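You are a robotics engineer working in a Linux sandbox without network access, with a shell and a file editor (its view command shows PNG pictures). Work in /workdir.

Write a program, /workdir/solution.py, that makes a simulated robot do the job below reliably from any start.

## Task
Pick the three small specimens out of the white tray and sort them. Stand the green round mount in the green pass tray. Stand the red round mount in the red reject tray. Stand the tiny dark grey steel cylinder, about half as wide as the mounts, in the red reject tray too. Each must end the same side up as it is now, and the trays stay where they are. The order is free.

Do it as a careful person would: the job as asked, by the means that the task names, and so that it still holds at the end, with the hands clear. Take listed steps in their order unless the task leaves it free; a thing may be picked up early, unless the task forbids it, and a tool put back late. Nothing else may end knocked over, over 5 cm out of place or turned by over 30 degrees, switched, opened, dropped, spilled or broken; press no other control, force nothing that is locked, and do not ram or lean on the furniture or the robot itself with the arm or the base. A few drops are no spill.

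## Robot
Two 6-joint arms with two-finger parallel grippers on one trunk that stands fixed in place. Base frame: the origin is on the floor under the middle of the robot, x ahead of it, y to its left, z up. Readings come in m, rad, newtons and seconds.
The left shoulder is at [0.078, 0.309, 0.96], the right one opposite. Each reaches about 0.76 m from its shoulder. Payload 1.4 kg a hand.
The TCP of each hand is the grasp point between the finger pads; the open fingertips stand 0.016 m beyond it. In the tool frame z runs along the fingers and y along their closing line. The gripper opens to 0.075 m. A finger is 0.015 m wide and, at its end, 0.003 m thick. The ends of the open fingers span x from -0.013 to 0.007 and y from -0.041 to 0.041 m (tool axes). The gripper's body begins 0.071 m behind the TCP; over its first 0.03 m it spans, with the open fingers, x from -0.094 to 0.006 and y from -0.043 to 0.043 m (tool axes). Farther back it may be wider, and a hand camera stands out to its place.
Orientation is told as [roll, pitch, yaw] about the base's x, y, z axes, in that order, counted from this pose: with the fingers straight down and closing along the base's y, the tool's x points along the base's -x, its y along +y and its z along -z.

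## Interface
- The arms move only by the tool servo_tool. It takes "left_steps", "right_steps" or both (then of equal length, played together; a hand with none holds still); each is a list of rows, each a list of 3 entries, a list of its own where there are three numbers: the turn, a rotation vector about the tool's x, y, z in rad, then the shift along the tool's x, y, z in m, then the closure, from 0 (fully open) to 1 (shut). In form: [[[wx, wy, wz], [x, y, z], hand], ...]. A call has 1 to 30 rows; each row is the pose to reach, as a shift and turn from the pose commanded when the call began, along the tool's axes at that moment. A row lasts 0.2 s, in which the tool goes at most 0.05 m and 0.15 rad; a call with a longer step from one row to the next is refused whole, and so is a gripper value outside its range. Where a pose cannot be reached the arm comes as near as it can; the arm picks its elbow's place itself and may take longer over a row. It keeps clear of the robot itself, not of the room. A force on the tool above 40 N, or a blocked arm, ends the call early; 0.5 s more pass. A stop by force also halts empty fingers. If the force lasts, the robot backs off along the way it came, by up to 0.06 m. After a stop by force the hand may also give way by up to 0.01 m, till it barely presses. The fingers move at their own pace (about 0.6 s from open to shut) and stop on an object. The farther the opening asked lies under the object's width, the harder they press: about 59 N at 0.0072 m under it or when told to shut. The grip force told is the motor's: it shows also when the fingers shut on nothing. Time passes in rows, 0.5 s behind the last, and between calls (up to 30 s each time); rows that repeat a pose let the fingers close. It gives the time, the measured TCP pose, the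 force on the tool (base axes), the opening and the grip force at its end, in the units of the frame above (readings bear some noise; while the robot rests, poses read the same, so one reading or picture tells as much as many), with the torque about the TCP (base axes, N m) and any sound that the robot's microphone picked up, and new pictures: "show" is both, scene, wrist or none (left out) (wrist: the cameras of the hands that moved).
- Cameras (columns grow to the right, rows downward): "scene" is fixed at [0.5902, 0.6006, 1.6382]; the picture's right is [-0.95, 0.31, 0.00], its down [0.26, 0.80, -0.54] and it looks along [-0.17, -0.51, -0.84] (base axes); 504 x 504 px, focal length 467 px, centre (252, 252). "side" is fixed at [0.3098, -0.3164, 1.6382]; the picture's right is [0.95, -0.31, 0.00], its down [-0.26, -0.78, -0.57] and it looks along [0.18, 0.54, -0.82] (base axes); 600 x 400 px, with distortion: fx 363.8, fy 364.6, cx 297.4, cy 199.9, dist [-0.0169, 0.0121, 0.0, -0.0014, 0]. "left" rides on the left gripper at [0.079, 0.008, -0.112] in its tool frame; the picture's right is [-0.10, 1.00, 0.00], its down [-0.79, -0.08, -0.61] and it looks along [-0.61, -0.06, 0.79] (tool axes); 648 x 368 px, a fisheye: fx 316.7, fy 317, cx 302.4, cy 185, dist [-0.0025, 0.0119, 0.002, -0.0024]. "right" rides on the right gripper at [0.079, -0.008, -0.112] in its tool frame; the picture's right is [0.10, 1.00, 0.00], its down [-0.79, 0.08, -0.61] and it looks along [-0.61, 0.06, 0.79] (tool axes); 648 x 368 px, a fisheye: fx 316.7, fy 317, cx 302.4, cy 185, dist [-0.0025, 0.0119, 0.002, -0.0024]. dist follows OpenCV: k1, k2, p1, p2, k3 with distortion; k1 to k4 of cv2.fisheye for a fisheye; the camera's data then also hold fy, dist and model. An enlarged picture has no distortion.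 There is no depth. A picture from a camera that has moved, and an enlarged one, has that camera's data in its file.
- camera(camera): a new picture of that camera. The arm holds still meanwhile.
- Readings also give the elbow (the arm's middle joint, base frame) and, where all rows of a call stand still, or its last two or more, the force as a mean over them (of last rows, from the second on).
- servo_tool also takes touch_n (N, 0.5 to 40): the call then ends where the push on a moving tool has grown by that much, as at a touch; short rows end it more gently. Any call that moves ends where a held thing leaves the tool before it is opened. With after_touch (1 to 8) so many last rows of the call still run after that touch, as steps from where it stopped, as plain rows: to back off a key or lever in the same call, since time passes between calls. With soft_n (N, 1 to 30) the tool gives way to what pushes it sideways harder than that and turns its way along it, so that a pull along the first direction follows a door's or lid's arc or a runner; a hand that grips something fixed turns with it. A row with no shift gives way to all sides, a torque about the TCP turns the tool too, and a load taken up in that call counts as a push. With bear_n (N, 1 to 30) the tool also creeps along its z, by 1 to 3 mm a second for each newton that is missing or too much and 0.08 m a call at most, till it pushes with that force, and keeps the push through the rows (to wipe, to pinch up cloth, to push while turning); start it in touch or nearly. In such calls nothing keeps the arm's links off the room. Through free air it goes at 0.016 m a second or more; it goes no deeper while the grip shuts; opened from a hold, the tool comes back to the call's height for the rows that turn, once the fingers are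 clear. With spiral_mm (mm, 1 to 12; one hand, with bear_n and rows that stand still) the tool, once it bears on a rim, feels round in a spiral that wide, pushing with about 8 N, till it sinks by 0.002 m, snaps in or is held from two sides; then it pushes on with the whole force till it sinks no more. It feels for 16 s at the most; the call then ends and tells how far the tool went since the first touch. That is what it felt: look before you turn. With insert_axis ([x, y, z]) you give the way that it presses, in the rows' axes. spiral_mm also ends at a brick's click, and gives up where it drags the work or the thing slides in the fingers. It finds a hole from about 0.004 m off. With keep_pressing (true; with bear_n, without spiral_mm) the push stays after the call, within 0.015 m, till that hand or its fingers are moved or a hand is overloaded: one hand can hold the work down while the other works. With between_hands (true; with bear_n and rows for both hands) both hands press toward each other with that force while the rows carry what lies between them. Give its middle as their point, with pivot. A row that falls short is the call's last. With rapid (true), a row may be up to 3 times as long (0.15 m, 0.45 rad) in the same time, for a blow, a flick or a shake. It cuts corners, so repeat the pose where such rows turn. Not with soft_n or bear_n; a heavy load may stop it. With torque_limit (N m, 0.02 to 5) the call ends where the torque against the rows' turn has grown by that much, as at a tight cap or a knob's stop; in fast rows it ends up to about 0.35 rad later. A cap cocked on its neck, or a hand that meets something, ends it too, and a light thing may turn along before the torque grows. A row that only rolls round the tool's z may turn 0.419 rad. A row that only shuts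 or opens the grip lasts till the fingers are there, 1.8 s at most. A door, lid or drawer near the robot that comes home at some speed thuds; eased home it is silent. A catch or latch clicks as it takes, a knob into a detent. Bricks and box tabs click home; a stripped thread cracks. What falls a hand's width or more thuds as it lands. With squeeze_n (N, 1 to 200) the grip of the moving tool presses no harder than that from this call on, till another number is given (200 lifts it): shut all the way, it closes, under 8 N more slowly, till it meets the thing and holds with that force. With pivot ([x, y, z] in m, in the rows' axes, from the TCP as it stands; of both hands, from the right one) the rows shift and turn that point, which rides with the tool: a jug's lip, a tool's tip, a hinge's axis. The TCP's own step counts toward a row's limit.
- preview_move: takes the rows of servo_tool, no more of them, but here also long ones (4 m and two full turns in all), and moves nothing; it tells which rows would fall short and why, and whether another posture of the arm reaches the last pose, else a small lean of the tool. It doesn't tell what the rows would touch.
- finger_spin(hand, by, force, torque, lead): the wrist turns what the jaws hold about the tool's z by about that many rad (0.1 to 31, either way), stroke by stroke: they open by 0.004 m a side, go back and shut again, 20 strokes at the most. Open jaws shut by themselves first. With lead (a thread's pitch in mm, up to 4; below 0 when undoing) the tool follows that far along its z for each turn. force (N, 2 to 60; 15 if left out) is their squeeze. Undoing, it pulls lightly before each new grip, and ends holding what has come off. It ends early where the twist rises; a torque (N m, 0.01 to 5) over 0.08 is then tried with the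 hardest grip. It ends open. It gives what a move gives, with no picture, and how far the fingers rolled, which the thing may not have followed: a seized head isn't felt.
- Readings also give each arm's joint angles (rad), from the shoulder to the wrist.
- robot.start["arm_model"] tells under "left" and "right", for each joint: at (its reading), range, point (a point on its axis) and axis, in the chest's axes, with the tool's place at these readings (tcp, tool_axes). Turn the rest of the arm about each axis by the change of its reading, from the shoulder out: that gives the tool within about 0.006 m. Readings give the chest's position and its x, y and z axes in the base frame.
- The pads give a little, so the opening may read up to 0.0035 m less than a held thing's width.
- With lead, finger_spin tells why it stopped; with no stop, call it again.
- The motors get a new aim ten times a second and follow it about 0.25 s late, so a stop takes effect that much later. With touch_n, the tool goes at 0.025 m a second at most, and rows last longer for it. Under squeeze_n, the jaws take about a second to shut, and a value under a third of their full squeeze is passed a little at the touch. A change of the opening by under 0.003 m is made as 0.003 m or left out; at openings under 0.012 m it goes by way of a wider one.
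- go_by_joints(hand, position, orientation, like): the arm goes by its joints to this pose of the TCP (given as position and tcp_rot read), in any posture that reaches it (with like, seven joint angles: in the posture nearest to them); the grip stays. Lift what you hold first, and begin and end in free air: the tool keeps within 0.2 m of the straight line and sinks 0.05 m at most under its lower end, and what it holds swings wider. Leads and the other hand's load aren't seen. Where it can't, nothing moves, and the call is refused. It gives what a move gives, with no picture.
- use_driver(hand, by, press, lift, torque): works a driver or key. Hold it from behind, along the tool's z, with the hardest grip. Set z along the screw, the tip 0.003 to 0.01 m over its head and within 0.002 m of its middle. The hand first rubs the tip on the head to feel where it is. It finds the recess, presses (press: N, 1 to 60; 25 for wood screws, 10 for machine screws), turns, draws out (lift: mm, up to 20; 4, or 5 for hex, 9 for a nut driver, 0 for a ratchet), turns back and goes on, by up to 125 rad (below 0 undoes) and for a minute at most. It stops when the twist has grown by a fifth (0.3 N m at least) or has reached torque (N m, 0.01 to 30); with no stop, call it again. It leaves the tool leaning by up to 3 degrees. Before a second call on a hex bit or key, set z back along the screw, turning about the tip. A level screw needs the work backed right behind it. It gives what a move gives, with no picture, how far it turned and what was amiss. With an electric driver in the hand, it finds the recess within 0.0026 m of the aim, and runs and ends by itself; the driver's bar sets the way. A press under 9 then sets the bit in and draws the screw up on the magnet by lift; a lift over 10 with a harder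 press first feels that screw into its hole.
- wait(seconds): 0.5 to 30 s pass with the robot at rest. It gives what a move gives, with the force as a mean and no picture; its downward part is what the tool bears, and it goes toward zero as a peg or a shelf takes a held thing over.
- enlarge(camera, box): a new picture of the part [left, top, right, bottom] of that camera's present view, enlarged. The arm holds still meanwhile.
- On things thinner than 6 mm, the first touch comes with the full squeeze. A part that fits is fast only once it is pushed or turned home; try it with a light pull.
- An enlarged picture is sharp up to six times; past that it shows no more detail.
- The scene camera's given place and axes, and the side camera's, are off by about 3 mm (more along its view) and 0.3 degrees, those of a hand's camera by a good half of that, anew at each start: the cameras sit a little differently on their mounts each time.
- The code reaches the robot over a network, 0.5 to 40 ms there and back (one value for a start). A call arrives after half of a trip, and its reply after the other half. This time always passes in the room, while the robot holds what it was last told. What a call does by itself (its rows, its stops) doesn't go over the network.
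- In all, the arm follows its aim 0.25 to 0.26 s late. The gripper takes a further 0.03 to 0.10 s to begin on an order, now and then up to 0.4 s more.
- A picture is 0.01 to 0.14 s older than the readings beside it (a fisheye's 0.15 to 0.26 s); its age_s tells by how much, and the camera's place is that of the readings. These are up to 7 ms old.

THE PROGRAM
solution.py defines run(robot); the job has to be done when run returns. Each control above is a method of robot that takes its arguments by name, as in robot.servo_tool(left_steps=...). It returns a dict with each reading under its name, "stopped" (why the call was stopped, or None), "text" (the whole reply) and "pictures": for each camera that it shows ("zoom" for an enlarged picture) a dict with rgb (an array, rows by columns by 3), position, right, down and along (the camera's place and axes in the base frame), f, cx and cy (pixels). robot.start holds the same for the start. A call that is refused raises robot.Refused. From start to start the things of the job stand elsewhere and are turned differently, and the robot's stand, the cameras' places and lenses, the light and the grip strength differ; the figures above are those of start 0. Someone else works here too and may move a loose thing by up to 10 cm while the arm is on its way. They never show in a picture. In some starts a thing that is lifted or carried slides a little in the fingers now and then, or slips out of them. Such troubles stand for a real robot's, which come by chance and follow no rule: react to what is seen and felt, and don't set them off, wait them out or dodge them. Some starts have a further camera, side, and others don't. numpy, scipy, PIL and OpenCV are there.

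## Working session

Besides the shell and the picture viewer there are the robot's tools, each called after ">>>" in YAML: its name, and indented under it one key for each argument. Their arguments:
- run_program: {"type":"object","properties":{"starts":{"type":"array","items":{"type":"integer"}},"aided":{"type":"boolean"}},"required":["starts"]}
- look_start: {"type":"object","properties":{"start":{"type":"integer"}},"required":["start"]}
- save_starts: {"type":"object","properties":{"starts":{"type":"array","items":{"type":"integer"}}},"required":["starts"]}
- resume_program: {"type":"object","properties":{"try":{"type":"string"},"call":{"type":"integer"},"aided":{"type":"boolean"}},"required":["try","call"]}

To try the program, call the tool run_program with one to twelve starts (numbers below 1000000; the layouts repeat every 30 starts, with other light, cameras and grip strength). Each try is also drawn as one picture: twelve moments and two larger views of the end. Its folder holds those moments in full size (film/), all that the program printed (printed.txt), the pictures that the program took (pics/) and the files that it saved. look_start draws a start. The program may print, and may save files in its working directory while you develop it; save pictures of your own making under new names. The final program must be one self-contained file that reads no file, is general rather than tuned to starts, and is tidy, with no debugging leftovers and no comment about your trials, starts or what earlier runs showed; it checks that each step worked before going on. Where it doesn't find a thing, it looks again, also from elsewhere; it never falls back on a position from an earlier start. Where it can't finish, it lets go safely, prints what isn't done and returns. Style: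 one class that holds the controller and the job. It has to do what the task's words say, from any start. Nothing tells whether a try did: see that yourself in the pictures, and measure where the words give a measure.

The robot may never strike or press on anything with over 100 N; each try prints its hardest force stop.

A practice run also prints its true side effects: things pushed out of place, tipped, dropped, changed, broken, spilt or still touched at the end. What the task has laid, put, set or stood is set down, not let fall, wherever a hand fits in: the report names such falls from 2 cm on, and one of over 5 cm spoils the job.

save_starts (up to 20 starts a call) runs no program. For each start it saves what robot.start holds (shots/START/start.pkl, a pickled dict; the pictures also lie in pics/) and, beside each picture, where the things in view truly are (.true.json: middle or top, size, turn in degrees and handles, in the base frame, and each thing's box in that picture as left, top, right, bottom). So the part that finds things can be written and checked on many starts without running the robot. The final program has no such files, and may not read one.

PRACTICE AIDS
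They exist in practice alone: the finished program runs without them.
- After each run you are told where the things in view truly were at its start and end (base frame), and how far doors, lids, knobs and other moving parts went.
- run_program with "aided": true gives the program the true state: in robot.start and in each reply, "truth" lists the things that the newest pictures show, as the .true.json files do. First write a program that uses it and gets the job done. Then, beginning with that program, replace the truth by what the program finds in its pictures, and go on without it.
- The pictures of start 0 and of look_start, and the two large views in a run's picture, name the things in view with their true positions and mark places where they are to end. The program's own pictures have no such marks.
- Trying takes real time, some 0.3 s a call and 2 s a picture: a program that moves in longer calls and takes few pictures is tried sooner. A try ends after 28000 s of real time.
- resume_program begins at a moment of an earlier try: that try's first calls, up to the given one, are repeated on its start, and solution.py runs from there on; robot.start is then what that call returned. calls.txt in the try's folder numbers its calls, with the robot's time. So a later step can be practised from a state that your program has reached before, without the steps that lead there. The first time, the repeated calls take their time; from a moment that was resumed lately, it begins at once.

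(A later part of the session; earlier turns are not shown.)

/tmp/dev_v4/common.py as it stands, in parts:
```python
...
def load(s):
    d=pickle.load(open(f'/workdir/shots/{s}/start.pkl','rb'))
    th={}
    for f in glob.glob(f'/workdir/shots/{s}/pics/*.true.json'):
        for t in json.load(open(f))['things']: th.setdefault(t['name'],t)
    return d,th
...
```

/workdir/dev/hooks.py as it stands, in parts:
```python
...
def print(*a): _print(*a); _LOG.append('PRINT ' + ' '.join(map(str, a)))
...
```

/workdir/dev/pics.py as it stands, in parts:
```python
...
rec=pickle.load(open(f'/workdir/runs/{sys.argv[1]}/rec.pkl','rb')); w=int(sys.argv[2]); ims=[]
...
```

```bash
cd /workdir/dev; sed -n 391,770p p4_ctl.py
```

```text
                    break
                found.append((score, camera, settle(view, guess)))
                view = blanked(view, solid(guess))
        for _, camera, tray in sorted(found, key=lambda entry: -entry[0]):
            if name not in self.things or np.linalg.norm(self.things[name].foot - tray.foot) > 0.02:
                self.things[name] = changed(tray, foot=np.r_[tray.foot[:2], BENCH_Z])
            if name != "white tray" or np.isfinite(self.lane_x):
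                return
            area = (solid(tray)[:, :2].min(axis=0), solid(tray)[:, :2].max(axis=0))
            if set(self.take_stock(self.fixed_picture(camera, area), area, SPECIMENS)) - {"steel cylinder"}:
                return
            self.things = {tray.name: tray for tray in self.trays() if tray.name != name}

    def sweep(self, name):
        """Look for a tray with the hands, from well in front of the bench."""
        for hand, y in itertools.product(self.hands, (0.35, 0.1)):
            nip = np.array([PARKING[0] + 0.04, y * np.sign(hand.shoulder[1]), LOOK_Z + 0.03])
            self.travel(hand, nip, tool_axes(0, -LEANS[0], 0), 0.02)
            if self.register(hand, self.hand_picture(hand), name):
                return

    def find_trays(self):
        """Make sure that all trays are known; the white one shows where the bench is free."""
        for name, look in itertools.product(TRAYS, (self.survey, self.sweep)):
            if name not in self.things:
                for hand in self.hands:
                    self.park(hand)
                look(name)
        if "white tray" in self.things and not np.isfinite(self.lane_x):
            white = self.things["white tray"]
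            self.lane_x, self.back_x = white.foot[0], solid(white)[:, 0].max()

    def sightings(self, name, y, tops):
        """What looks like a specimen, from near some y outward: to the fixed cameras, or else to the hands."""
        seen = []
        for offset in 0.17 * np.array([0, -1, 1, -2, 2, -3, 3, -4, 4]):
            if abs(y + offset) < WORK_AREA[1][1] and not any(each.quality > SURE_QUALITY for each in seen):
                near = min(self.trays(), key=lambda tray: abs(tray.foot[1] - y - offset))
                area = self.around([near.foot[0], y + offset], 0.09)
                views = [self.fixed_picture(camera, (area[0] - 0.02, area[1] + 0.02)) for camera in self.fixed_cameras]
                seen += filter(None, [self.spot(view, name, area, tops) for view in views])
        for tray, hand in itertools.product(sorted(self.trays(), key=lambda tray: abs(tray.foot[1] - y)), self.hands):
            if not seen and self.lookout(hand, tray.foot):
                view = self.look_at(hand, tray, tray.foot[1])
                seen += filter(None, [self.spot(view, name, self.around(tray.foot, 0.22), tops)])
        return seen

    def find(self, name):
        """Find a specimen and, if it may have tipped over, which way its top side looks."""
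        for hand in self.hands:
            self.park(hand)
        last = self.last_seen.get(name, self.trays()[0])
        seen = self.sightings(name, last.foot[1], TOPS if name in self.upset else [UP])
        if not seen:
            self.upset.add(name)
            raise RuntimeError(f"the {name} cannot be found")
        specimen = max(seen, key=lambda each: each.quality - 0.6 * np.linalg.norm((each.foot - last.foot)[:2]))
        if lies(specimen) and abs(specimen.top @ last.top) > 0.7:
            specimen = posed(specimen, np.sign(specimen.top @ last.top) * specimen.top)
        elif name in self.upset:
            specimen = self.oriented(specimen)
        self.note(specimen)

    # ---- planning

    def grips(self, specimen, leans=LEANS):
        """The ways to take a specimen; a lying one is taken by its flanks or its faces, which squares it."""
        length, width, height, _ = specimen.shape
        lifts = (height / 4, 0.75 * min(length, height) - 0.003)
        grips = []
        for lean, yaw, lift, room in itertools.product(leans, HAND_YAWS, lifts, FINGER_ROOMS):
            askew = lies(specimen) * ((yaw - specimen.yaw + np.pi / 4) % (np.pi / 2) - np.pi / 4)
            if abs(askew) > 0.3:
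                continue
            across = width if abs(np.cos(yaw - specimen.yaw)) > 0.7 else length
            axes = tool_axes(0, -lean, yaw)
            grip = SimpleNamespace(
                lean=lean, lift=lift, width=across, gap=across + 2 * room + 0.5 * width * abs(askew),
                axes=axes, arrival=axes, top=turn(askew * UP) @ specimen.top,
                cost=0.03 * abs(yaw) + 0.5 * abs(askew) + 0.3 * abs(lean - LEANS[0]) + 30 * lift ** 2 / height - 5 * room)
            if not stands_right(specimen):
                grip.cost += min(release.cost for release in self.releases(specimen, grip))
            grips.append(grip)
        return grips

    @staticmethod
    def releases(specimen, held):
        """The ways to set down a held specimen: as it was taken, or tipped over by a hand that leans back."""
        diameter, _, thickness, _ = SPECIMENS[specimen.name][1]
        poses = [(held.lean, yaw) for yaw in HAND_YAWS]
        if held.lean == LEANS.max() and not stands_right(specimen):
            poses += [(BACK_LEAN, yaw) for yaw in BACK_YAWS]
        releases = []
        for lean, yaw in poses:
            axes = tool_axes(0, -lean, yaw)
            change = axes @ held.axes.T
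            top = change @ specimen.top
            height = thickness * abs(top[2]) + diameter * np.hypot(*top[:2])
            releases.append(changed(
                held, lift=height / 2 - change[2, 2] * (specimen.shape[2] / 2 - held.lift), gap=held.width + 2 * max(FINGER_ROOMS),
                axes=axes, arrival=axes if lean > 0 else tool_axes(0, -held.lean, 0), top=top,
                cost=0.03 * abs(yaw) + wrongness(top)))
        return releases

    def clearance(self, points, name):
        """Least distance from points to the trays' walls and to the specimens but one."""
        least = np.inf
        for thing in self.things.values():
            if thing.name != name:
                across = outside(thing, points)
                if thing.name in TRAYS:
                    across = np.abs(across + TRAY_WALL / 2) - TRAY_WALL / 2
                above = points[:, 2] - thing.foot[2] - thing.shape[2]
                least = min(least, np.maximum(across, above).min())
        return least

    def strain(self, hand, nip, axes):
        """The cost of a pose for an arm: a nearly straight one sags, and follows badly."""
        stretch = arm_stretch(hand.shoulder, *self.as_read(hand, nip, axes)) + (0 if hand.measured else 0.008)
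        return np.inf if stretch > MOST_STRETCH else 100 * max(stretch - EASY_STRETCH, 0) ** 2

    def is_free(self, points):
        """Whether points lie over the lane, or in front of a tray's back; instruments may stand anywhere else."""
        ahead = points[points[:, 0] > self.back_x, None] + np.outer(np.arange(0.02, 0.16, 0.01), [1, 0, 0])
        return np.any([outside(tray, ahead) < 0 for tray in self.trays()], axis=(0, 2)).all()

    def can_work(self, hand, nip, axes):
        """Whether a hand reaches a pose, and its bulk and its wrist stay where there is room."""
        if not self.is_free((np.vstack(both_sides(BULK)) - NIP) @ axes.T + nip):
            return False
        angles = arm_posture(hand.chain, *self.as_read(hand, nip, axes))
        if angles is None:
            return False
        motor = hand.motor_side * hand.twist @ arm_frames(hand.chain, angles)[3][4]
        end = nip + axes @ (WRIST - NIP) + WRIST_MOTOR[0] * motor
        return self.is_free(end[None] + [WRIST_MOTOR[1] * np.hypot(*motor[1:]), 0, 0])

    def choose(self, hand, specimen, places, grips):
        """The best of some (cost, foot) places and some grips for a hand and a specimen, with its cost, or None."""
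        options = [(cost + grip.cost, foot, grip) for (cost, foot), grip in itertools.product(places, grips)]
        best, least = None, np.inf
        for cost, foot, grip in sorted(options, key=lambda option: option[0]):
            if cost >= least:
                break
            nip = foot + grip.lift * UP
            cost += self.strain(hand, nip, grip.axes)
            if cost >= least:
                continue
            points = np.vstack(both_sides(FINGER, grip.gap) + both_sides(FINGER, grip.width + 0.002) + both_sides(BULK))
            room = self.clearance((points - NIP) @ grip.axes.T + nip, specimen.name)
            cost += 12 * max(0.008 - room, 0)
            if room < 0.001 or cost >= least:
                continue
            if not self.can_see(hand, nip + SECOND_LOOK * UP, grip.axes, changed(specimen, foot=foot)):
                cost += 0.05
            if cost < least and self.can_work(hand, nip, grip.axes):
                best, least = SimpleNamespace(foot=foot, grip=grip, cost=cost), cost
        return best

    def places_in(self, tray, specimen):
        """Free (cost, foot) places in a tray; a tray for two specimens is filled from its ends."""
        shared = sum(entry[2] == tray.name for entry in SPECIMENS.values()) > 1
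        wanted = tray.foot + np.outer([-1, 1], turn(tray.yaw * UP)[:, 0]) * (0.025 if shared else 0)
        places = []
        for x, y in itertools.product(np.arange(-0.06, 0.061, 0.01), repeat=2):
            foot = tray.foot + [x, y, TRAY_FLOOR]
            room = self.clearance(foot[None], specimen.name) - specimen.shape[1] / 2
            if outside(tray, foot) < 0 and room > 0.012:
                cost = np.linalg.norm((wanted - foot)[:, :2], axis=1).min() + 0.3 * x + 2 * max(0.025 - room, 0)
                places.append((cost, foot))
        return places

    def destination(self, hand, specimen, held):
        """Where a hand takes a specimen, or None: where it can be righted, to its tray, or to the other hand."""
        releases = self.releases(specimen, held)
        if not stands_right(specimen):
            places = [(cost + 0.2 * np.linalg.norm(foot - specimen.foot), foot)
                      for tray in self.trays() for cost, foot in self.places_in(tray, specimen)]
            return self.choose(hand, specimen, places, releases)
        goals = self.places_in(self.things[SPECIMENS[specimen.name][2]], specimen)
        other, grips = self.other(hand), self.grips(specimen)
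        choice = self.choose(hand, specimen, goals, releases)
        if choice or self.choose(other, specimen, goals, grips) is None:
            return choice
        for tray in self.trays():
            onward = filter(None, [self.choose(other, specimen, [place], grips)
                                   for place in self.places_in(tray, specimen)])
            choice = self.choose(hand, specimen, [(RELAY_COST + each.cost, each.foot) for each in onward], releases)
            if choice:
                return choice
        return None

    def plan(self, name):
        """The hand that moves a specimen next, and its lean."""
        specimen = self.things[name]
        best, least = None, np.inf
        for lean, hand in itertools.product(LEANS, self.hands):
            start = self.choose(hand, specimen, [(0.04 * hand.parked, specimen.foot)], self.grips(specimen, [lean]))
            end = start and start.cost < least and self.destination(hand, specimen, start.grip)
            if end and start.cost + end.cost < least:
                best, least = (hand, lean), start.cost + end.cost
        if best is None:
            del self.things[name]
            raise RuntimeError(f"no hand can bring the {name} to its tray")
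        return best

    # ---- handling

    def holds(self, hand):
        """Whether a hand's load is still between its fingers."""
        return self.reading[hand.side + "_finger_gap"] > 0.4 * hand.grip.width

    def approach(self, hand, name, lean):
        """Bring the open fingers over a specimen, as a close look confirms; returns the grip."""
        for _ in range(4):
            specimen = self.things[name]
            choice = self.choose(hand, specimen, [(0, specimen.foot)], self.grips(specimen, [lean]))
            if choice is None:
                break
            self.set_gap(hand, choice.grip.gap)
            self.travel(hand, np.r_[specimen.foot[:2], HOVER_Z], choice.grip.axes)
            self.measure(hand, name, range_trust=0.3 if lies(specimen) else 1.0)
            seen = self.things[name]
            if np.linalg.norm(self.miss(hand, seen.foot)[:2]) < 0.012 and seen.top @ specimen.top > 0.9:
                return choice.grip
        raise RuntimeError(f"the {hand.side} hand cannot take the {name}")

    def pick(self, hand, name, grip):
        """Take the specimen that a hand hovers over, and lift it clear."""
        if self.lower(hand, self.things[name].foot + (grip.lift + SECOND_LOOK) * UP):
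            raise RuntimeError(f"the fingers met something above the {name}")
        if not lies(self.things[name]) and self.can_see(hand, *self.true_pose(hand), self.things[name]):
            self.measure(hand, name, range_trust=0.3)
        specimen = posed(self.things[name], grip.top)
        nip = specimen.foot + grip.lift * UP
        if np.linalg.norm(self.miss(hand, nip)[:2]) > 0.008:
            raise RuntimeError(f"the {name} is not between the fingers")
        if self.lower(hand, nip) and self.miss(hand, nip)[2] < -0.004:
            raise RuntimeError(f"the fingers met something beside the {name}")
        del self.things[name]
        self.set_gap(hand, 0)
        if not -0.0045 < self.reading[hand.side + "_finger_gap"] - grip.width < 0.0007:
            self.upset.add(name)
            raise RuntimeError(f"the fingers missed the {name}")
        hand.load, hand.grip = specimen, grip
        self.rise(hand, CARRY_Z + grip.lift)

    def place(self, hand):
        """Carry the held specimen to its tray, or to the other hand's reach, and set it down."""
        specimen, checked = hand.load, None
        for _ in range(5):
            choice = self.destination(hand, specimen, hand.grip)
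            if choice is None:
                break
            tray = self.tray_under(choice.foot)
            if checked and checked.name == tray.name and np.linalg.norm(checked.foot - tray.foot) < 0.03:
                self.set_down(hand, choice.foot, choice.grip)
                return
            short = [min(choice.foot[0], tray.foot[0] - 0.03), choice.foot[1], CARRY_Z + hand.grip.lift]
            self.travel(hand, np.array(short), choice.grip.arrival, 0.01)
            picture = self.hand_picture(hand)
            if self.register(hand, picture, tray.name):
                checked = tray
                inside = [name for name in SPECIMENS if name in self.things and outside(tray, self.things[name].foot) < 0]
                self.take_stock(self.in_base_frame(hand, picture), self.around(tray.foot, 0.08), inside)
            else:
                self.survey(tray.name)
        raise RuntimeError(f"the {hand.side} hand finds no place for the {specimen.name}")

    def set_down(self, hand, foot, grip):
        """Lower the held specimen onto a place till the ground stops it, let go and look at it."""
        name = hand.load.name
        self.travel(hand, np.r_[foot[:2], CARRY_Z + hand.grip.lift], grip.arrival)
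        if grip.arrival is not grip.axes:
            self.move(hand, np.r_[foot[:2], CARRY_Z + grip.lift], grip.axes, 0.005)
        nip = foot + grip.lift * UP
        if not self.lower(hand, nip, beyond=0.015) or self.miss(hand, nip)[2] < -0.014:
            raise RuntimeError(f"the {name} did not come to rest where it should")
        self.note(changed(posed(hand.load, grip.top), foot=self.true_pose(hand)[0]))
        self.let_go(hand)
        specimen = name not in self.upset and self.close_look(hand, name)[0]
        if specimen:
            self.note(specimen)
        else:
            self.upset.add(name)
            del self.things[name]

    def let_go(self, hand):
        """Open the fingers a little, and lift them clear."""
        hand.load = None
        gap = self.reading[hand.side + "_finger_gap"]
        if hand.gap == 0 and gap > 0.002:
            self.set_gap(hand, min(gap + 2 * FINGER_ROOMS[1] + 0.003, FULL_GAP))
        self.rise(hand, HOVER_Z)

    def free(self, hand):
        """Leave a hand empty and clear of the trays: what it still holds goes back where it was."""
        if hand.load and self.holds(hand) and not self.attempt(self.set_down, hand, hand.load.foot, hand.grip):
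            if hand.load:
                self.attempt(self.lower, hand, self.ground(self.true_pose(hand)[0]) + hand.grip.lift * UP, 0.015)
        if hand.load:
            self.upset.add(hand.load.name)
            self.last_seen[hand.load.name] = changed(hand.load, foot=self.true_pose(hand)[0])
        self.let_go(hand)

    # ---- the whole job

    def attempt(self, step, *arguments):
        """Take a step; returns whether it worked."""
        try:
            step(*arguments)
        except (RuntimeError, self.robot.Refused) as trouble:
            print(f"Trouble: {trouble}.")
            return False
        return True

    def is_sorted(self, name):
        specimen, goal = self.things.get(name), self.things.get(SPECIMENS[name][2])
        return bool(specimen and goal) and stands_right(specimen) and outside(goal, specimen.foot) < -TRAY_WALL

    def advance(self, name):
        """Take one step with a specimen: find it, or move it on."""
        self.find_trays()
        for needed in ("white tray", SPECIMENS[name][2]):
            if needed not in self.things:
                raise RuntimeError(f"the {needed} cannot be found")
        if name not in self.things:
            self.find(name)
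            return
        foot = self.things[name].foot
        hand, _ = self.plan(name)
        tray = min(self.trays(), key=lambda tray: outside(tray, foot))
        view = self.look_at(hand, tray, foot[1])
        self.take_stock(view, self.around(foot, 0.13), [each for each in SPECIMENS if not self.is_sorted(each)])
        chosen, lean = self.plan(name)
        grip = chosen is hand and not self.is_sorted(name) and self.approach(hand, name, lean)
        if grip and not self.is_sorted(name):
            self.pick(hand, name, grip)
            self.place(hand)

    def review(self):
        """Clear the view, and forget where the specimens are, so that they are looked for anew."""
        self.things = {tray.name: tray for tray in self.trays()}
        for hand in self.hands:
            self.park(hand)
        for name in sorted({goal for _, _, goal in SPECIMENS.values()}):
            self.survey(name)

    def run(self):
        troubles = dict.fromkeys(SPECIMENS, 0)
        reviewed = False
        for _ in range(MOST_STEPS):
            pending = [name for name in SPECIMENS if not self.is_sorted(name) and troubles[name] < TRIES]
            if not pending and reviewed:
                break
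            if not pending:
                self.attempt(self.review)
                reviewed = True
                continue
            name = min(pending, key=lambda name: (troubles[name] // 2, name in self.things, name in self.upset))
            reviewed &= name not in self.things
            if not self.attempt(self.advance, name):
                troubles[name] += 1
                for hand in self.hands:
                    self.attempt(self.free, hand)
        for hand in self.hands:
            self.attempt(self.park, hand)
        for name in SPECIMENS:
            if not self.is_sorted(name):
                print(f"Not done: the {name} is not seen standing in the {SPECIMENS[name][2]} with its top side up.")


def run(robot):
    SpecimenSorter(robot).run()
```

```bash
cd /workdir/dev; cat rep.py hooks.py brief.py; python3 brief.py 015_start65 015_start34
```

```text
# compact view of a run's log
import sys,re
f=sys.argv[1]; lvl=int(sys.argv[2]) if len(sys.argv)>2 else 0
lo=int(sys.argv[3]) if len(sys.argv)>3 else 0; hi=int(sys.argv[4]) if len(sys.argv)>4 else 9999
i=0; sh=[]
for l in open(f'/workdir/runs/{f}/log.txt'):
    l=l.rstrip(); m=re.match(r'\s*\[(\d+)\]',l)
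    if m: i=int(m[1])
    if 'fit share' in l: sh.append(float(l.split()[-1])); continue
    if l.strip().startswith(('register','spot','check')): l+=f' sh {max(sh,default=0)}'; sh=[]
    if not lo<=i<=hi: continue
    l=re.sub(r'\(<view>,(\w+ \w+),.*?\) ->',r'\1 ->',l).replace('<view>,','')
    if lvl==0 and not re.search(r'PRINT|advance|register|Error|File|NOMARK|None E|find',l): continue
    if lvl==1 and re.match(r'\s+(\[\d+\] [lr] nip|score|look_at|destination)',l): continue
    print(l.strip()[:170])


# ---- development hooks
import pickle as _pk, traceback as _tb
_LOG = []; _REC = []
def _f(v):
    if isinstance(v, SimpleNamespace):
        if hasattr(v, 'side'): return v.side[0].upper()
        if hasattr(v, 'cost') and hasattr(v, 'foot'): return f'<choice {_f(v.foot)} {_f(v.grip)} {v.cost:.3f}>'
        if hasattr(v, 'foot'): return f"<{v.name} {np.round(v.foot*1000,1).tolist()} {np.degrees(v.yaw):.0f} {'' if v.top[2]>0.7 else 'TOP'+str(v.top.round(2))} {getattr(v,'quality',0):.2f}{' M%+d' % np.sign(v.metal@v.top) if hasattr(v,'metal') else ''}>"
        return f'<grip {np.degrees(v.lean):.0f} {np.degrees(np.arctan2(-v.axes[0,1],v.axes[1,1])):.0f} {v.lift:.4f} {v.gap:.3f}{" BACK" if v.arrival is not v.axes else ""}>' if hasattr(v,'lean') else '<view>'
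    if isinstance(v, np.ndarray): return str(np.round(v*1000, 1).tolist()) if v.size <= 3 else '<arr>'
    if isinstance(v, (tuple, list)): return '(' + ','.join(map(_f, v[:4])) + ')'
    if isinstance(v, float): return f'{v:.3f}'
    return '<fn>' if callable(v) else str(v)
class _Robot:
    def __init__(s, r): s.r = r; s.start = r.start; s.Refused = r.Refused; _REC.append(('start', {}, r.start)); s.npic = 0
    def __getattr__(s, n):
        def call(**k):
            try: o = getattr(s.r, n)(**k)
            except s.Refused as e: _REC.append((n, k, str(e))); raise
            _REC.append((n, k, o))
            if n in ('camera', 'enlarge'): _LOG.append(f"    [{len(_REC)-1}] pic {k}")
            return o
        return call
def _wrap(n):
    fn = getattr(SpecimenSorter, n)
    def w(self, *a, **k):
        if n in _TOP: _LOG.append(f"[{len(_REC)-1}] t{self.reading['t']} {n} {_f(a)}")
        o = fn(self, *a, **k); x = ''
        h = a[0] if a and hasattr(a[0], 'side') else None
        if n == 'send':
            r = self.reading; x = f"nip {_f(self.true_pose(h)[0])} lag {_f(self.read_pose(h)[0]-h.aim)} F {r[h.side+'_force']} gap {r[h.side+'_finger_gap']} {r[h.side+'_gripper_force']}"
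            x += ' '.join(l for l in r['text'].split('\n') if 'sound' in l or 'hear' in l)
            _LOG.append(f"      [{len(_REC)-1}] {h.side[0]} {x}"); return o
        if n in ('register', 'measure'): x = f"E {np.degrees(turn_vector(h.twist)).round(1).tolist()} d {_f(h.offset)} nip {_f(self.true_pose(h)[0])}"
        if n == 'register': x += ' ' + _f(self.things.get(a[2]))
        if n == 'find': x = _f(self.things.get(a[0])) + str(self.metal_up)
        if n == 'check_camera': x = _f(h.camera_shift)
        if n == 'survey': x = ' '.join(map(_f, self.things.values()))
        if n not in _TOP or o is not None or x: _LOG.append(f"  {n} {_f(a)} -> {_f(o)} {x}")
        return o
    setattr(SpecimenSorter, n, w)
_TOP = ('pick', 'place', 'set_down', 'look_at', 'find', 'free', 'advance', 'sweep', 'right_up')
for _n in _TOP + ('send', 'register', 'measure', 'check_camera', 'survey', 'plan', 'spot', 'approach', 'lower', 'destination', 'relay'):
    if hasattr(SpecimenSorter, _n): _wrap(_n)
_fit = fit
def fit(*a, **k):
    o = _fit(*a, **k); _LOG.append(f"        fit share {o[2]:.2f}"); return o
_print = print
def print(*a): _print(*a); _LOG.append('PRINT ' + ' '.join(map(str, a)))
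_run = run
def run(robot):
    try: _run(_Robot(robot))
    except Exception: _LOG.append(_tb.format_exc()); print(_tb.format_exc().splitlines()[-1])
    finally:
        open('log.txt', 'w').write('\n'.join(_LOG)); _pk.dump(_REC, open('rec.pkl', 'wb'))
import sys,subprocess,re
for r in sys.argv[1:]:
    o=subprocess.run(['python3','rep.py',r,'1'],capture_output=True,text=True).stdout.split('\n'); print('==',r)
    on=False
    for l in o:
        on|='PRINT' in l
        if on and re.search(r'PRINT|^find|pick|set_down|Error|File',l): print(re.sub(r"\{'steel.*|, 'foot_top_z.*",'',l)[:150])
== 015_start65
PRINT Trouble: the steel cylinder is not between the fingers.
[26] t35.2 pick (L,steel cylinder,<grip 40 -0 0.0025 0.024>)
[40] t51.9 set_down (L,[466.4, 37.5, 804.0],<grip 40 -0 0.0025 0.030>)
[57] t74.7 pick (L,green mount,<grip 40 -45 0.0050 0.038>)
[71] t92.8 set_down (L,[480.3, 189.1, 804.0],<grip 40 45 0.0050 0.044>)
[93] t126.4 pick (R,green mount,<grip 46 45 0.0050 0.044>)
[108] t147.4 set_down (R,[571.6, -250.1, 804.0],<grip 46 -15 0.0050 0.044>)
[126] t171.7 pick (L,red mount,<grip 40 -0 0.0050 0.044>)
[140] t189.0 set_down (L,[506.4, 7.5, 804.0],<grip 40 -0 0.0050 0.044>)
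find (steel cylinder) -> None <steel cylinder [466.1, 33.2, 804.0] 0  0.92 M+1>
find (green mount) -> None <green mount [578.2, -250.0, 804.0] 0  0.83 M-1>
find (red mount) -> None <red mount [505.2, 2.3, 804.0] 0  0.81 M+1>
== 015_start34
PRINT Trouble: the fingers met something above the green mount.
[62] t86.8 pick (R,green mount,<grip 46 75 0.0050 0.044>)
[79] t112.0 set_down (R,[497.0, -360.5, 804.0],<grip 46 -0 0.0050 0.044>)
[99] t137.8 pick (R,red mount,<grip 46 -0 0.0050 0.044>)
[113] t155.1 set_down (R,[468.5, -125.9, 804.0],<grip 46 -0 0.0050 0.044>)
find (steel cylinder) -> None <steel cylinder [423.7, -103.3, 804.0] 0  0.92 M+1>
find (green mount) -> None <green mount [511.7, -391.8, 804.0] 0  0.77 M-1>
find (red mount) -> None <red mount [473.8, -123.8, 804.0] 0  0.87 M+1>
```

```bash
cd /workdir/dev; python3 rep.py 015_start65 2 0 30; echo; python3 rep.py 015_start34 2 44 70
```

```text
[0] t0.0 advance (steel cylinder)
[1] l nip [279.5, 451.3, 969.5] lag [-0.3, 1.3, -0.4] F [2.0, 1.9, 1.3] gap 0.0749 0.2
[2] r nip [278.7, -449.4, 967.8] lag [-1.1, 0.5, -2.1] F [0.1, 2.9, -1.3] gap 0.0749 0.0
[3] pic {'camera': 'scene'}
[4] pic {'camera': 'scene', 'box': [146, 350, 285, 489]}
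spot green mount -> <green mount [473.7, 291.1, 802.7] 0  0.90 M-1> sh 0.98
spot red mount -> <red mount [527.7, 238.9, 802.9] 0  0.86 M+1> sh 0
spot steel cylinder -> <steel cylinder [480.7, 189.7, 803.6] 0  0.92 M+1> sh 0
survey (white tray) -> None <white tray [500.3, 239.1, 800.0] 90  0.00> <green mount [473.7, 291.1, 804.0] 0  0.90 M-1> <red mount [527.7, 238.9, 804.0] 0  0.86 M+1> <ste
[5] pic {'camera': 'scene'}
survey (red tray) -> None <white tray [500.3, 239.1, 800.0] 90  0.00> <green mount [473.7, 291.1, 804.0] 0  0.90 M-1> <red mount [527.7, 238.9, 804.0] 0  0.86 M+1> <steel
[6] pic {'camera': 'scene'}
survey (green tray) -> None <white tray [500.3, 239.1, 800.0] 90  0.00> <green mount [473.7, 291.1, 804.0] 0  0.90 M-1> <red mount [527.7, 238.9, 804.0] 0  0.86 M+1> <ste
destination (L,<steel cylinder [480.7, 189.7, 804.0] 0  0.92 M+1>,<grip 40 -0 0.0025 0.030>) -> <choice [466.4, 37.5, 804.0] <grip 40 -0 0.0025 0.030> -0.003>
plan (steel cylinder) -> (L,0.698)
[6] t5.9 look_at (L,<white tray [500.3, 239.1, 800.0] 90  0.00>,0.190)
[7] l nip [401.0, 241.0, 889.9] lag [-4.1, 1.9, -5.0] F [-5.6, 2.7, -1.4] gap 0.0749 0.1
[8] l nip [404.0, 240.5, 891.3] lag [-1.3, 1.4, -3.7] F [-1.9, 0.3, -0.7] gap 0.0598 0.1
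[9] pic {'camera': 'left', 'box': [196, 63, 411, 278]}
check_camera (L) -> None [1.2, 1.8, 0.6] sh 0.99
[10] pic {'camera': 'left'}
register (L,white tray) -> True E [-4.2, 0.1, 7.1] d [-2.2, 7.1, -2.9] nip [401.7, 247.1, 888.4] <white tray [500.3, 239.1, 800.0] 90  0.00> sh 1.0
look_at (L,<white tray [500.3, 239.1, 800.0] 90  0.00>,0.190) -> <view>
spot green mount -> <green mount [476.8, 292.1, 801.0] 0  0.91 M-1> sh 0
spot red mount -> <red mount [529.3, 238.9, 802.9] 0  0.89 M+1> sh 0
spot steel cylinder -> <steel cylinder [482.3, 188.6, 802.2] 0  0.91 M+1> sh 0
destination (L,<steel cylinder [482.3, 188.6, 804.0] 0  0.91 M+1>,<grip 40 -0 0.0025 0.030>) -> <choice [466.4, 37.5, 804.0] <grip 40 -0 0.0025 0.030> -0.003>
plan (steel cylinder) -> (L,0.698)
[11] l nip [402.1, 246.9, 888.5] lag [-0.9, 1.2, -3.6] F [-2.2, 1.0, -0.3] gap 0.0311 0.1
[12] l nip [476.9, 190.8, 853.0] lag [-5.4, 2.3, -0.9] F [-3.0, 3.0, -0.2] gap 0.0311 0.2
[13] l nip [483.5, 188.4, 853.9] lag [-3.2, 1.6, 0.7] F [-3.1, 3.1, -0.3] gap 0.0311 0.1
[14] pic {'camera': 'left', 'box': [209, 0, 377, 168]}
spot steel cylinder -> <steel cylinder [480.2, 188.8, 803.3] 0  0.90 M+1> sh 0
measure (L,steel cylinder) -> None E [-4.2, 0.1, 7.1] d [-2.2, 7.1, -2.2] nip [483.5, 188.4, 854.6]
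approach (L,steel cylinder,0.698) -> <grip 40 -0 0.0025 0.030>
[14] t20.6 pick (L,steel cylinder,<grip 40 -0 0.0025 0.030>)
[15] l nip [484.4, 187.3, 836.9] lag [0.2, 0.3, 4.7] F [-0.2, 0.1, 1.4] gap 0.0311 0.0
[16] l nip [481.6, 189.0, 826.4] lag [0.8, 0.8, 5.2] F [0.9, 0.2, 2.1] gap 0.0311 0.1
[17] l nip [480.2, 188.5, 822.0] lag [0.5, 0.4, 5.6] F [0.1, 1.1, 0.7] gap 0.0311 0.0
[18] l nip [480.8, 188.5, 818.6] lag [1.1, 0.4, 5.2] F [0.9, 0.0, 0.9] gap 0.0311 0.0
lower (L,[480.2, 188.8, 818.5]) -> False
[19] pic {'camera': 'left', 'box': [205, 29, 392, 216]}
spot steel cylinder -> <steel cylinder [510.0, 183.2, 809.4] 0  0.57 M+1> sh 0
measure (L,steel cylinder) -> None E [-4.2, 0.1, 7.1] d [-2.2, 7.1, -15.0] nip [480.8, 188.5, 805.8]
PRINT Trouble: the steel cylinder is not between the fingers.
[19] t25.2 free (L)
[20] l nip [480.4, 188.9, 831.6] lag [-3.4, 1.4, -7.1] F [0.5, 0.5, -1.6] gap 0.0311 0.1
[21] l nip [481.2, 188.9, 842.5] lag [-2.6, 1.4, -8.6] F [-0.2, -0.6, -2.1] gap 0.0311 0.0
[21] t28.1 free (R)
[21] t28.1 advance (steel cylinder)
destination (L,<steel cylinder [494.1, 184.2, 804.0] 0  0.57 M+1>,<grip 40 -0 0.0025 0.024>) -> <choice [466.4, 37.5, 804.0] <grip 40 -0 0.0025 0.030> -0.003>
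plan (steel cylinder) -> (L,0.698)
[21] t28.1 look_at (L,<white tray [500.3, 239.1, 800.0] 90  0.00>,0.184)
[22] l nip [407.7, 238.0, 894.7] lag [2.2, -1.2, -0.3] F [4.4, -1.7, 1.2] gap 0.0311 0.1
[23] pic {'camera': 'left'}
register (L,white tray) -> True E [-4.1, 0.0, 7.0] d [-3.3, 4.9, -3.7] nip [406.7, 235.7, 906.1] <white tray [500.3, 239.1, 800.0] 90  0.00> sh 1.0
look_at (L,<white tray [500.3, 239.1, 800.0] 90  0.00>,0.184) -> <view>
spot green mount -> <green mount [476.3, 291.8, 801.2] 0  0.93 M-1> sh 0
spot red mount -> <red mount [528.9, 238.9, 803.3] 0  0.89 M+1> sh 0
spot steel cylinder -> <steel cylinder [531.8, 180.3, 803.3] 0  0.82 M+1> sh 0
destination (L,<steel cylinder [531.8, 180.3, 804.0] 0  0.82 M+1>,<grip 40 -0 0.0025 0.024>) -> <choice [466.4, 37.5, 804.0] <grip 40 -0 0.0025 0.030> -0.003>
plan (steel cylinder) -> (L,0.698)
[24] l nip [406.1, 236.1, 905.6] lag [1.7, -0.9, -0.7] F [1.0, -1.1, 0.1] gap 0.0231 0.2
[25] l nip [530.6, 181.5, 856.0] lag [-1.3, 1.1, 2.0] F [-5.5, 2.5, 0.5] gap 0.0231 0.1
[26] pic {'camera': 'left', 'box': [207, 0, 371, 164]}
spot steel cylinder -> <steel cylinder [531.0, 178.4, 802.2] 0  0.91 M+1> sh 0
measure (L,steel cylinder) -> None E [-4.1, 0.0, 7.0] d [-3.3, 4.9, -1.9] nip [530.6, 181.5, 857.8]
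approach (L,steel cylinder,0.698) -> <grip 40 -0 0.0025 0.024>
[26] t35.2 pick (L,steel cylinder,<grip 40 -0 0.0025 0.024>)
[27] l nip [533.8, 179.3, 838.5] lag [1.5, 1.4, 6.2] F [-0.8, 1.3, 2.0] gap 0.0231 0.0
[28] l nip [531.4, 177.8, 825.9] lag [1.4, 0.6, 5.6] F [0.2, 0.6, 2.8] gap 0.0231 0.1
[29] l nip [531.5, 177.6, 821.2] lag [1.8, -0.1, 5.3] F [0.3, 1.0, 2.0] gap 0.0231 0.2
[30] l nip [531.8, 177.7, 818.5] lag [2.1, -0.0, 5.3] F [-1.3, 0.5, 2.0] gap 0.0231 0.0
lower (L,[531.0, 178.4, 818.5]) -> False

[44] r nip [424.8, 119.9, 854.1] lag [-1.9, 0.4, 4.5] F [-1.1, 0.1, 1.4] gap 0.0377 0.1
[45] pic {'camera': 'right', 'box': [211, 0, 380, 169]}
spot green mount -> <green mount [422.9, 125.8, 797.2] 0  0.86 M-1> sh 0
measure (R,green mount) -> None E [5.8, -4.0, -1.1] d [-15.2, 19.4, 11.5] nip [424.8, 119.9, 860.9]
approach (R,green mount,0.698) -> <grip 40 60 0.0050 0.038>
[45] t62.5 pick (R,green mount,<grip 40 60 0.0050 0.038>)
[46] r nip [426.2, 124.8, 840.9] lag [0.9, 0.5, 8.3] F [0.6, -1.6, 1.7] gap 0.0377 0.1
[47] r nip [424.7, 124.8, 828.7] lag [2.1, -0.2, 8.1] F [0.7, -1.2, 2.5] gap 0.0377 0.0
[48] r nip [423.4, 125.2, 824.7] lag [2.2, -0.7, 8.7] F [-0.9, -1.5, 2.5] gap 0.0375 0.1
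[49] r nip [425.2, 127.7, 824.4] lag [3.8, 1.7, 11.3] F [1.0, 0.7, 1.7] gap 0.0375 0.1
[50] r nip [426.0, 128.6, 824.2] lag [4.6, 2.6, 14.1] F [-0.2, -0.9, 2.5] gap 0.0375 0.1
[51] r nip [427.2, 130.5, 823.8] lag [5.7, 4.3, 16.6] F [-0.1, -1.6, 3.8] gap 0.0375 0.0
[52] r nip [428.4, 132.1, 823.6] lag [6.8, 5.8, 19.1] F [-1.2, 0.0, 3.3] gap 0.0375 0.1
[53] r nip [429.5, 133.6, 823.5] lag [7.8, 7.2, 21.5] F [0.6, -0.4, 3.8] gap 0.0377 0.1
[54] r nip [428.9, 132.7, 824.0] lag [7.3, 6.4, 9.3] F [2.6, 1.7, 0.6] gap 0.0375 0.0
lower (R,[422.9, 125.8, 821.0]) -> True
PRINT Trouble: the fingers met something above the green mount.
[54] t72.2 free (L)
[54] t72.2 free (R)
[55] r nip [431.9, 134.7, 839.4] lag [1.0, -0.2, 4.9] F [-6.1, -5.3, 0.4] gap 0.0377 0.1
[56] r nip [431.6, 134.2, 840.7] lag [0.8, -0.6, 1.6] F [-4.6, -3.6, -0.8] gap 0.0377 0.0
[57] r nip [431.0, 134.0, 841.5] lag [0.2, -0.8, -1.0] F [0.2, 0.0, 0.2] gap 0.0377 0.0
[57] t75.5 advance (green mount)
destination (L,<green mount [422.9, 125.8, 804.0] 0  0.86 M-1>,<grip 40 -60 0.0050 0.038>) -> <choice [430.1, 67.1, 804.0] <grip 40 -0 0.0050 0.044> 0.179>
destination (R,<green mount [422.9, 125.8, 804.0] 0  0.86 M-1>,<grip 40 45 0.0050 0.044>) -> <choice [497.6, -391.3, 804.0] <grip 40 15 0.0050 0.044> 0.015>
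plan (green mount) -> (R,0.698)
[57] t75.5 look_at (R,<white tray [450.1, 67.1, 800.0] 90  0.00>,0.126)
[58] r nip [354.6, 65.9, 888.5] lag [-0.3, -1.1, -6.4] F [0.1, 0.1, -0.9] gap 0.0377 0.0
[59] pic {'camera': 'right'}
register (R,white tray) -> True E [5.8, -4.0, -1.0] d [-15.1, 19.0, 4.7] nip [354.7, 65.5, 881.7] <white tray [450.1, 67.1, 800.0] 90  0.00> sh 0.99
look_at (R,<white tray [450.1, 67.1, 800.0] 90  0.00>,0.126) -> <view>
spot green mount -> <green mount [430.3, 126.8, 801.2] 0  0.90 M-1> sh 0
spot red mount -> <red mount [478.4, 67.1, 803.2] 0  0.90 M+1> sh 0
destination (L,<green mount [430.3, 126.8, 804.0] 0  0.90 M-1>,<grip 40 -75 0.0050 0.044>) -> <choice [430.1, 67.1, 804.0] <grip 40 -0 0.0050 0.044> 0.180>
destination (R,<green mount [430.3, 126.8, 804.0] 0  0.90 M-1>,<grip 40 45 0.0050 0.044>) -> <choice [497.6, -391.3, 804.0] <grip 40 15 0.0050 0.044> 0.015>
destination (R,<green mount [430.3, 126.8, 804.0] 0  0.90 M-1>,<grip 46 75 0.0050 0.044>) -> <choice [507.6, -391.3, 804.0] <grip 46 15 0.0050 0.044> 0.008>
plan (green mount) -> (R,0.803)
[60] r nip [354.6, 65.8, 882.4] lag [-0.4, -0.9, -5.7] F [1.8, 3.7, -0.1] gap 0.0437 0.1
[61] r nip [429.8, 126.4, 856.9] lag [-0.7, -0.4, 2.9] F [-5.2, -3.4, -0.5] gap 0.0437 0.1
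[62] pic {'camera': 'right', 'box': [220, 0, 370, 150]}
spot green mount -> <green mount [427.5, 134.2, 797.0] 0  0.80 M-1> sh 0
measure (R,green mount) -> None E [5.8, -4.0, -1.0] d [-15.1, 19.0, 11.7] nip [429.8, 126.4, 863.9]
approach (R,green mount,0.803) -> <grip 46 75 0.0050 0.044>
[62] t86.8 pick (R,green mount,<grip 46 75 0.0050 0.044>)
[63] r nip [430.8, 131.9, 842.6] lag [2.1, -1.3, 7.3] F [-0.2, -0.6, 1.6] gap 0.0437 0.0
[64] r nip [427.9, 134.8, 829.5] lag [2.0, -0.3, 7.2] F [0.1, -0.8, 1.4] gap 0.0437 0.1
[65] r nip [426.9, 134.8, 824.6] lag [1.3, 0.2, 7.4] F [1.2, 0.5, 1.8] gap 0.0437 0.1
[66] r nip [427.4, 134.6, 821.1] lag [1.8, -0.0, 6.9] F [0.8, -0.4, 1.3] gap 0.0437 0.1
lower (R,[427.5, 134.2, 821.0]) -> False
[67] pic {'camera': 'right', 'box': [206, 32, 370, 196]}
spot green mount -> <green mount [426.1, 138.6, 801.0] 0  0.78 M-1> sh 0
measure (R,green mount) -> None E [5.8, -4.0, -1.0] d [-15.1, 19.0, 13.5] nip [427.4, 134.6, 822.9]
[68] r nip [426.7, 134.8, 815.3] lag [2.7, -0.5, 7.6] F [-0.1, 0.6, 1.6] gap 0.0437 0.0
[69] r nip [425.2, 135.6, 811.2] lag [2.1, -0.3, 7.3] F [1.1, -0.4, 1.9] gap 0.0437 0.1
[70] r nip [425.0, 135.2, 807.9] lag [1.9, -0.7, 6.2] F [-0.1, -0.3, 1.9] gap 0.0437 0.0
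lower (R,[425.5, 135.5, 809.0]) -> False
```

```bash
cd /workdir/dev; python3 rep.py 015_start34 1 36 46; ls ../runs/015_start34; cat pics.py; python3 - <<'E'
import pickle
r=pickle.load(open('../runs/015_start34/rec.pkl','rb'))
for i in (0,41,42,43,44,45,59,62,67):
    o=r[i][2]
    t=o.get('truth')
    if t:
        for th in (t if isinstance(t,list) else t.values()):
            if 'green' in str(th.get('name','')) and 'tray' not in th.get('name',''): print(i,th)
E
python3 pics.py 015_start34 400 3 45 62 67
```

```text
[39] pic {'camera': 'right', 'box': [225, 0, 399, 174]}
spot steel cylinder -> <steel cylinder [423.9, -102.8, 805.1] 0  0.93 M+1> sh 0
[39] t52.2 advance (green mount)
plan (green mount) -> (R,0.698)
[39] t52.2 look_at (R,<white tray [450.1, 67.1, 800.0] 90  0.00>,0.120)
[41] pic {'camera': 'right'}
register (R,white tray) -> True E [5.8, -4.0, -1.1] d [-15.2, 19.4, 4.6] nip [345.5, 76.3, 888.1] <white tray [450.1, 67.1, 800.0] 90  0.00> sh 1.0
spot green mount -> <green mount [426.0, 120.0, 800.9] 0  0.89 M-1> sh 0
spot red mount -> <red mount [478.6, 67.0, 803.3] 0  0.89 M+1> sh 0
plan (green mount) -> (R,0.698)
[45] pic {'camera': 'right', 'box': [211, 0, 380, 169]}
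spot green mount -> <green mount [422.9, 125.8, 797.2] 0  0.86 M-1> sh 0
measure (R,green mount) -> None E [5.8, -4.0, -1.1] d [-15.2, 19.4, 11.5] nip [424.8, 119.9, 860.9]
approach (R,green mount,0.698) -> <grip 40 60 0.0050 0.038>
[45] t62.5 pick (R,green mount,<grip 40 60 0.0050 0.038>)
calls.txt
film
film.png
log.txt
pics
printed.txt
rec.pkl
solution.py
# show pictures of a run by the log's call numbers
import sys,pickle,cv2,numpy as np
from common import mosaic
rec=pickle.load(open(f'/workdir/runs/{sys.argv[1]}/rec.pkl','rb')); w=int(sys.argv[2]); ims=[]
for i in map(int,sys.argv[4:]):
    n,k,o=rec[i]; im=list(o['pictures'].values())[0]['rgb']
    if k['camera'] in('left','right'): im=im[::-1,::-1]
    im=cv2.resize(im,None,fx=w/im.shape[1],fy=w/im.shape[1],interpolation=cv2.INTER_AREA).copy(); cv2.putText(im,str(i),(3,12),0,0.4,(255,255,0),1); ims.append(im)
mosaic(ims,int(sys.argv[3]))
```

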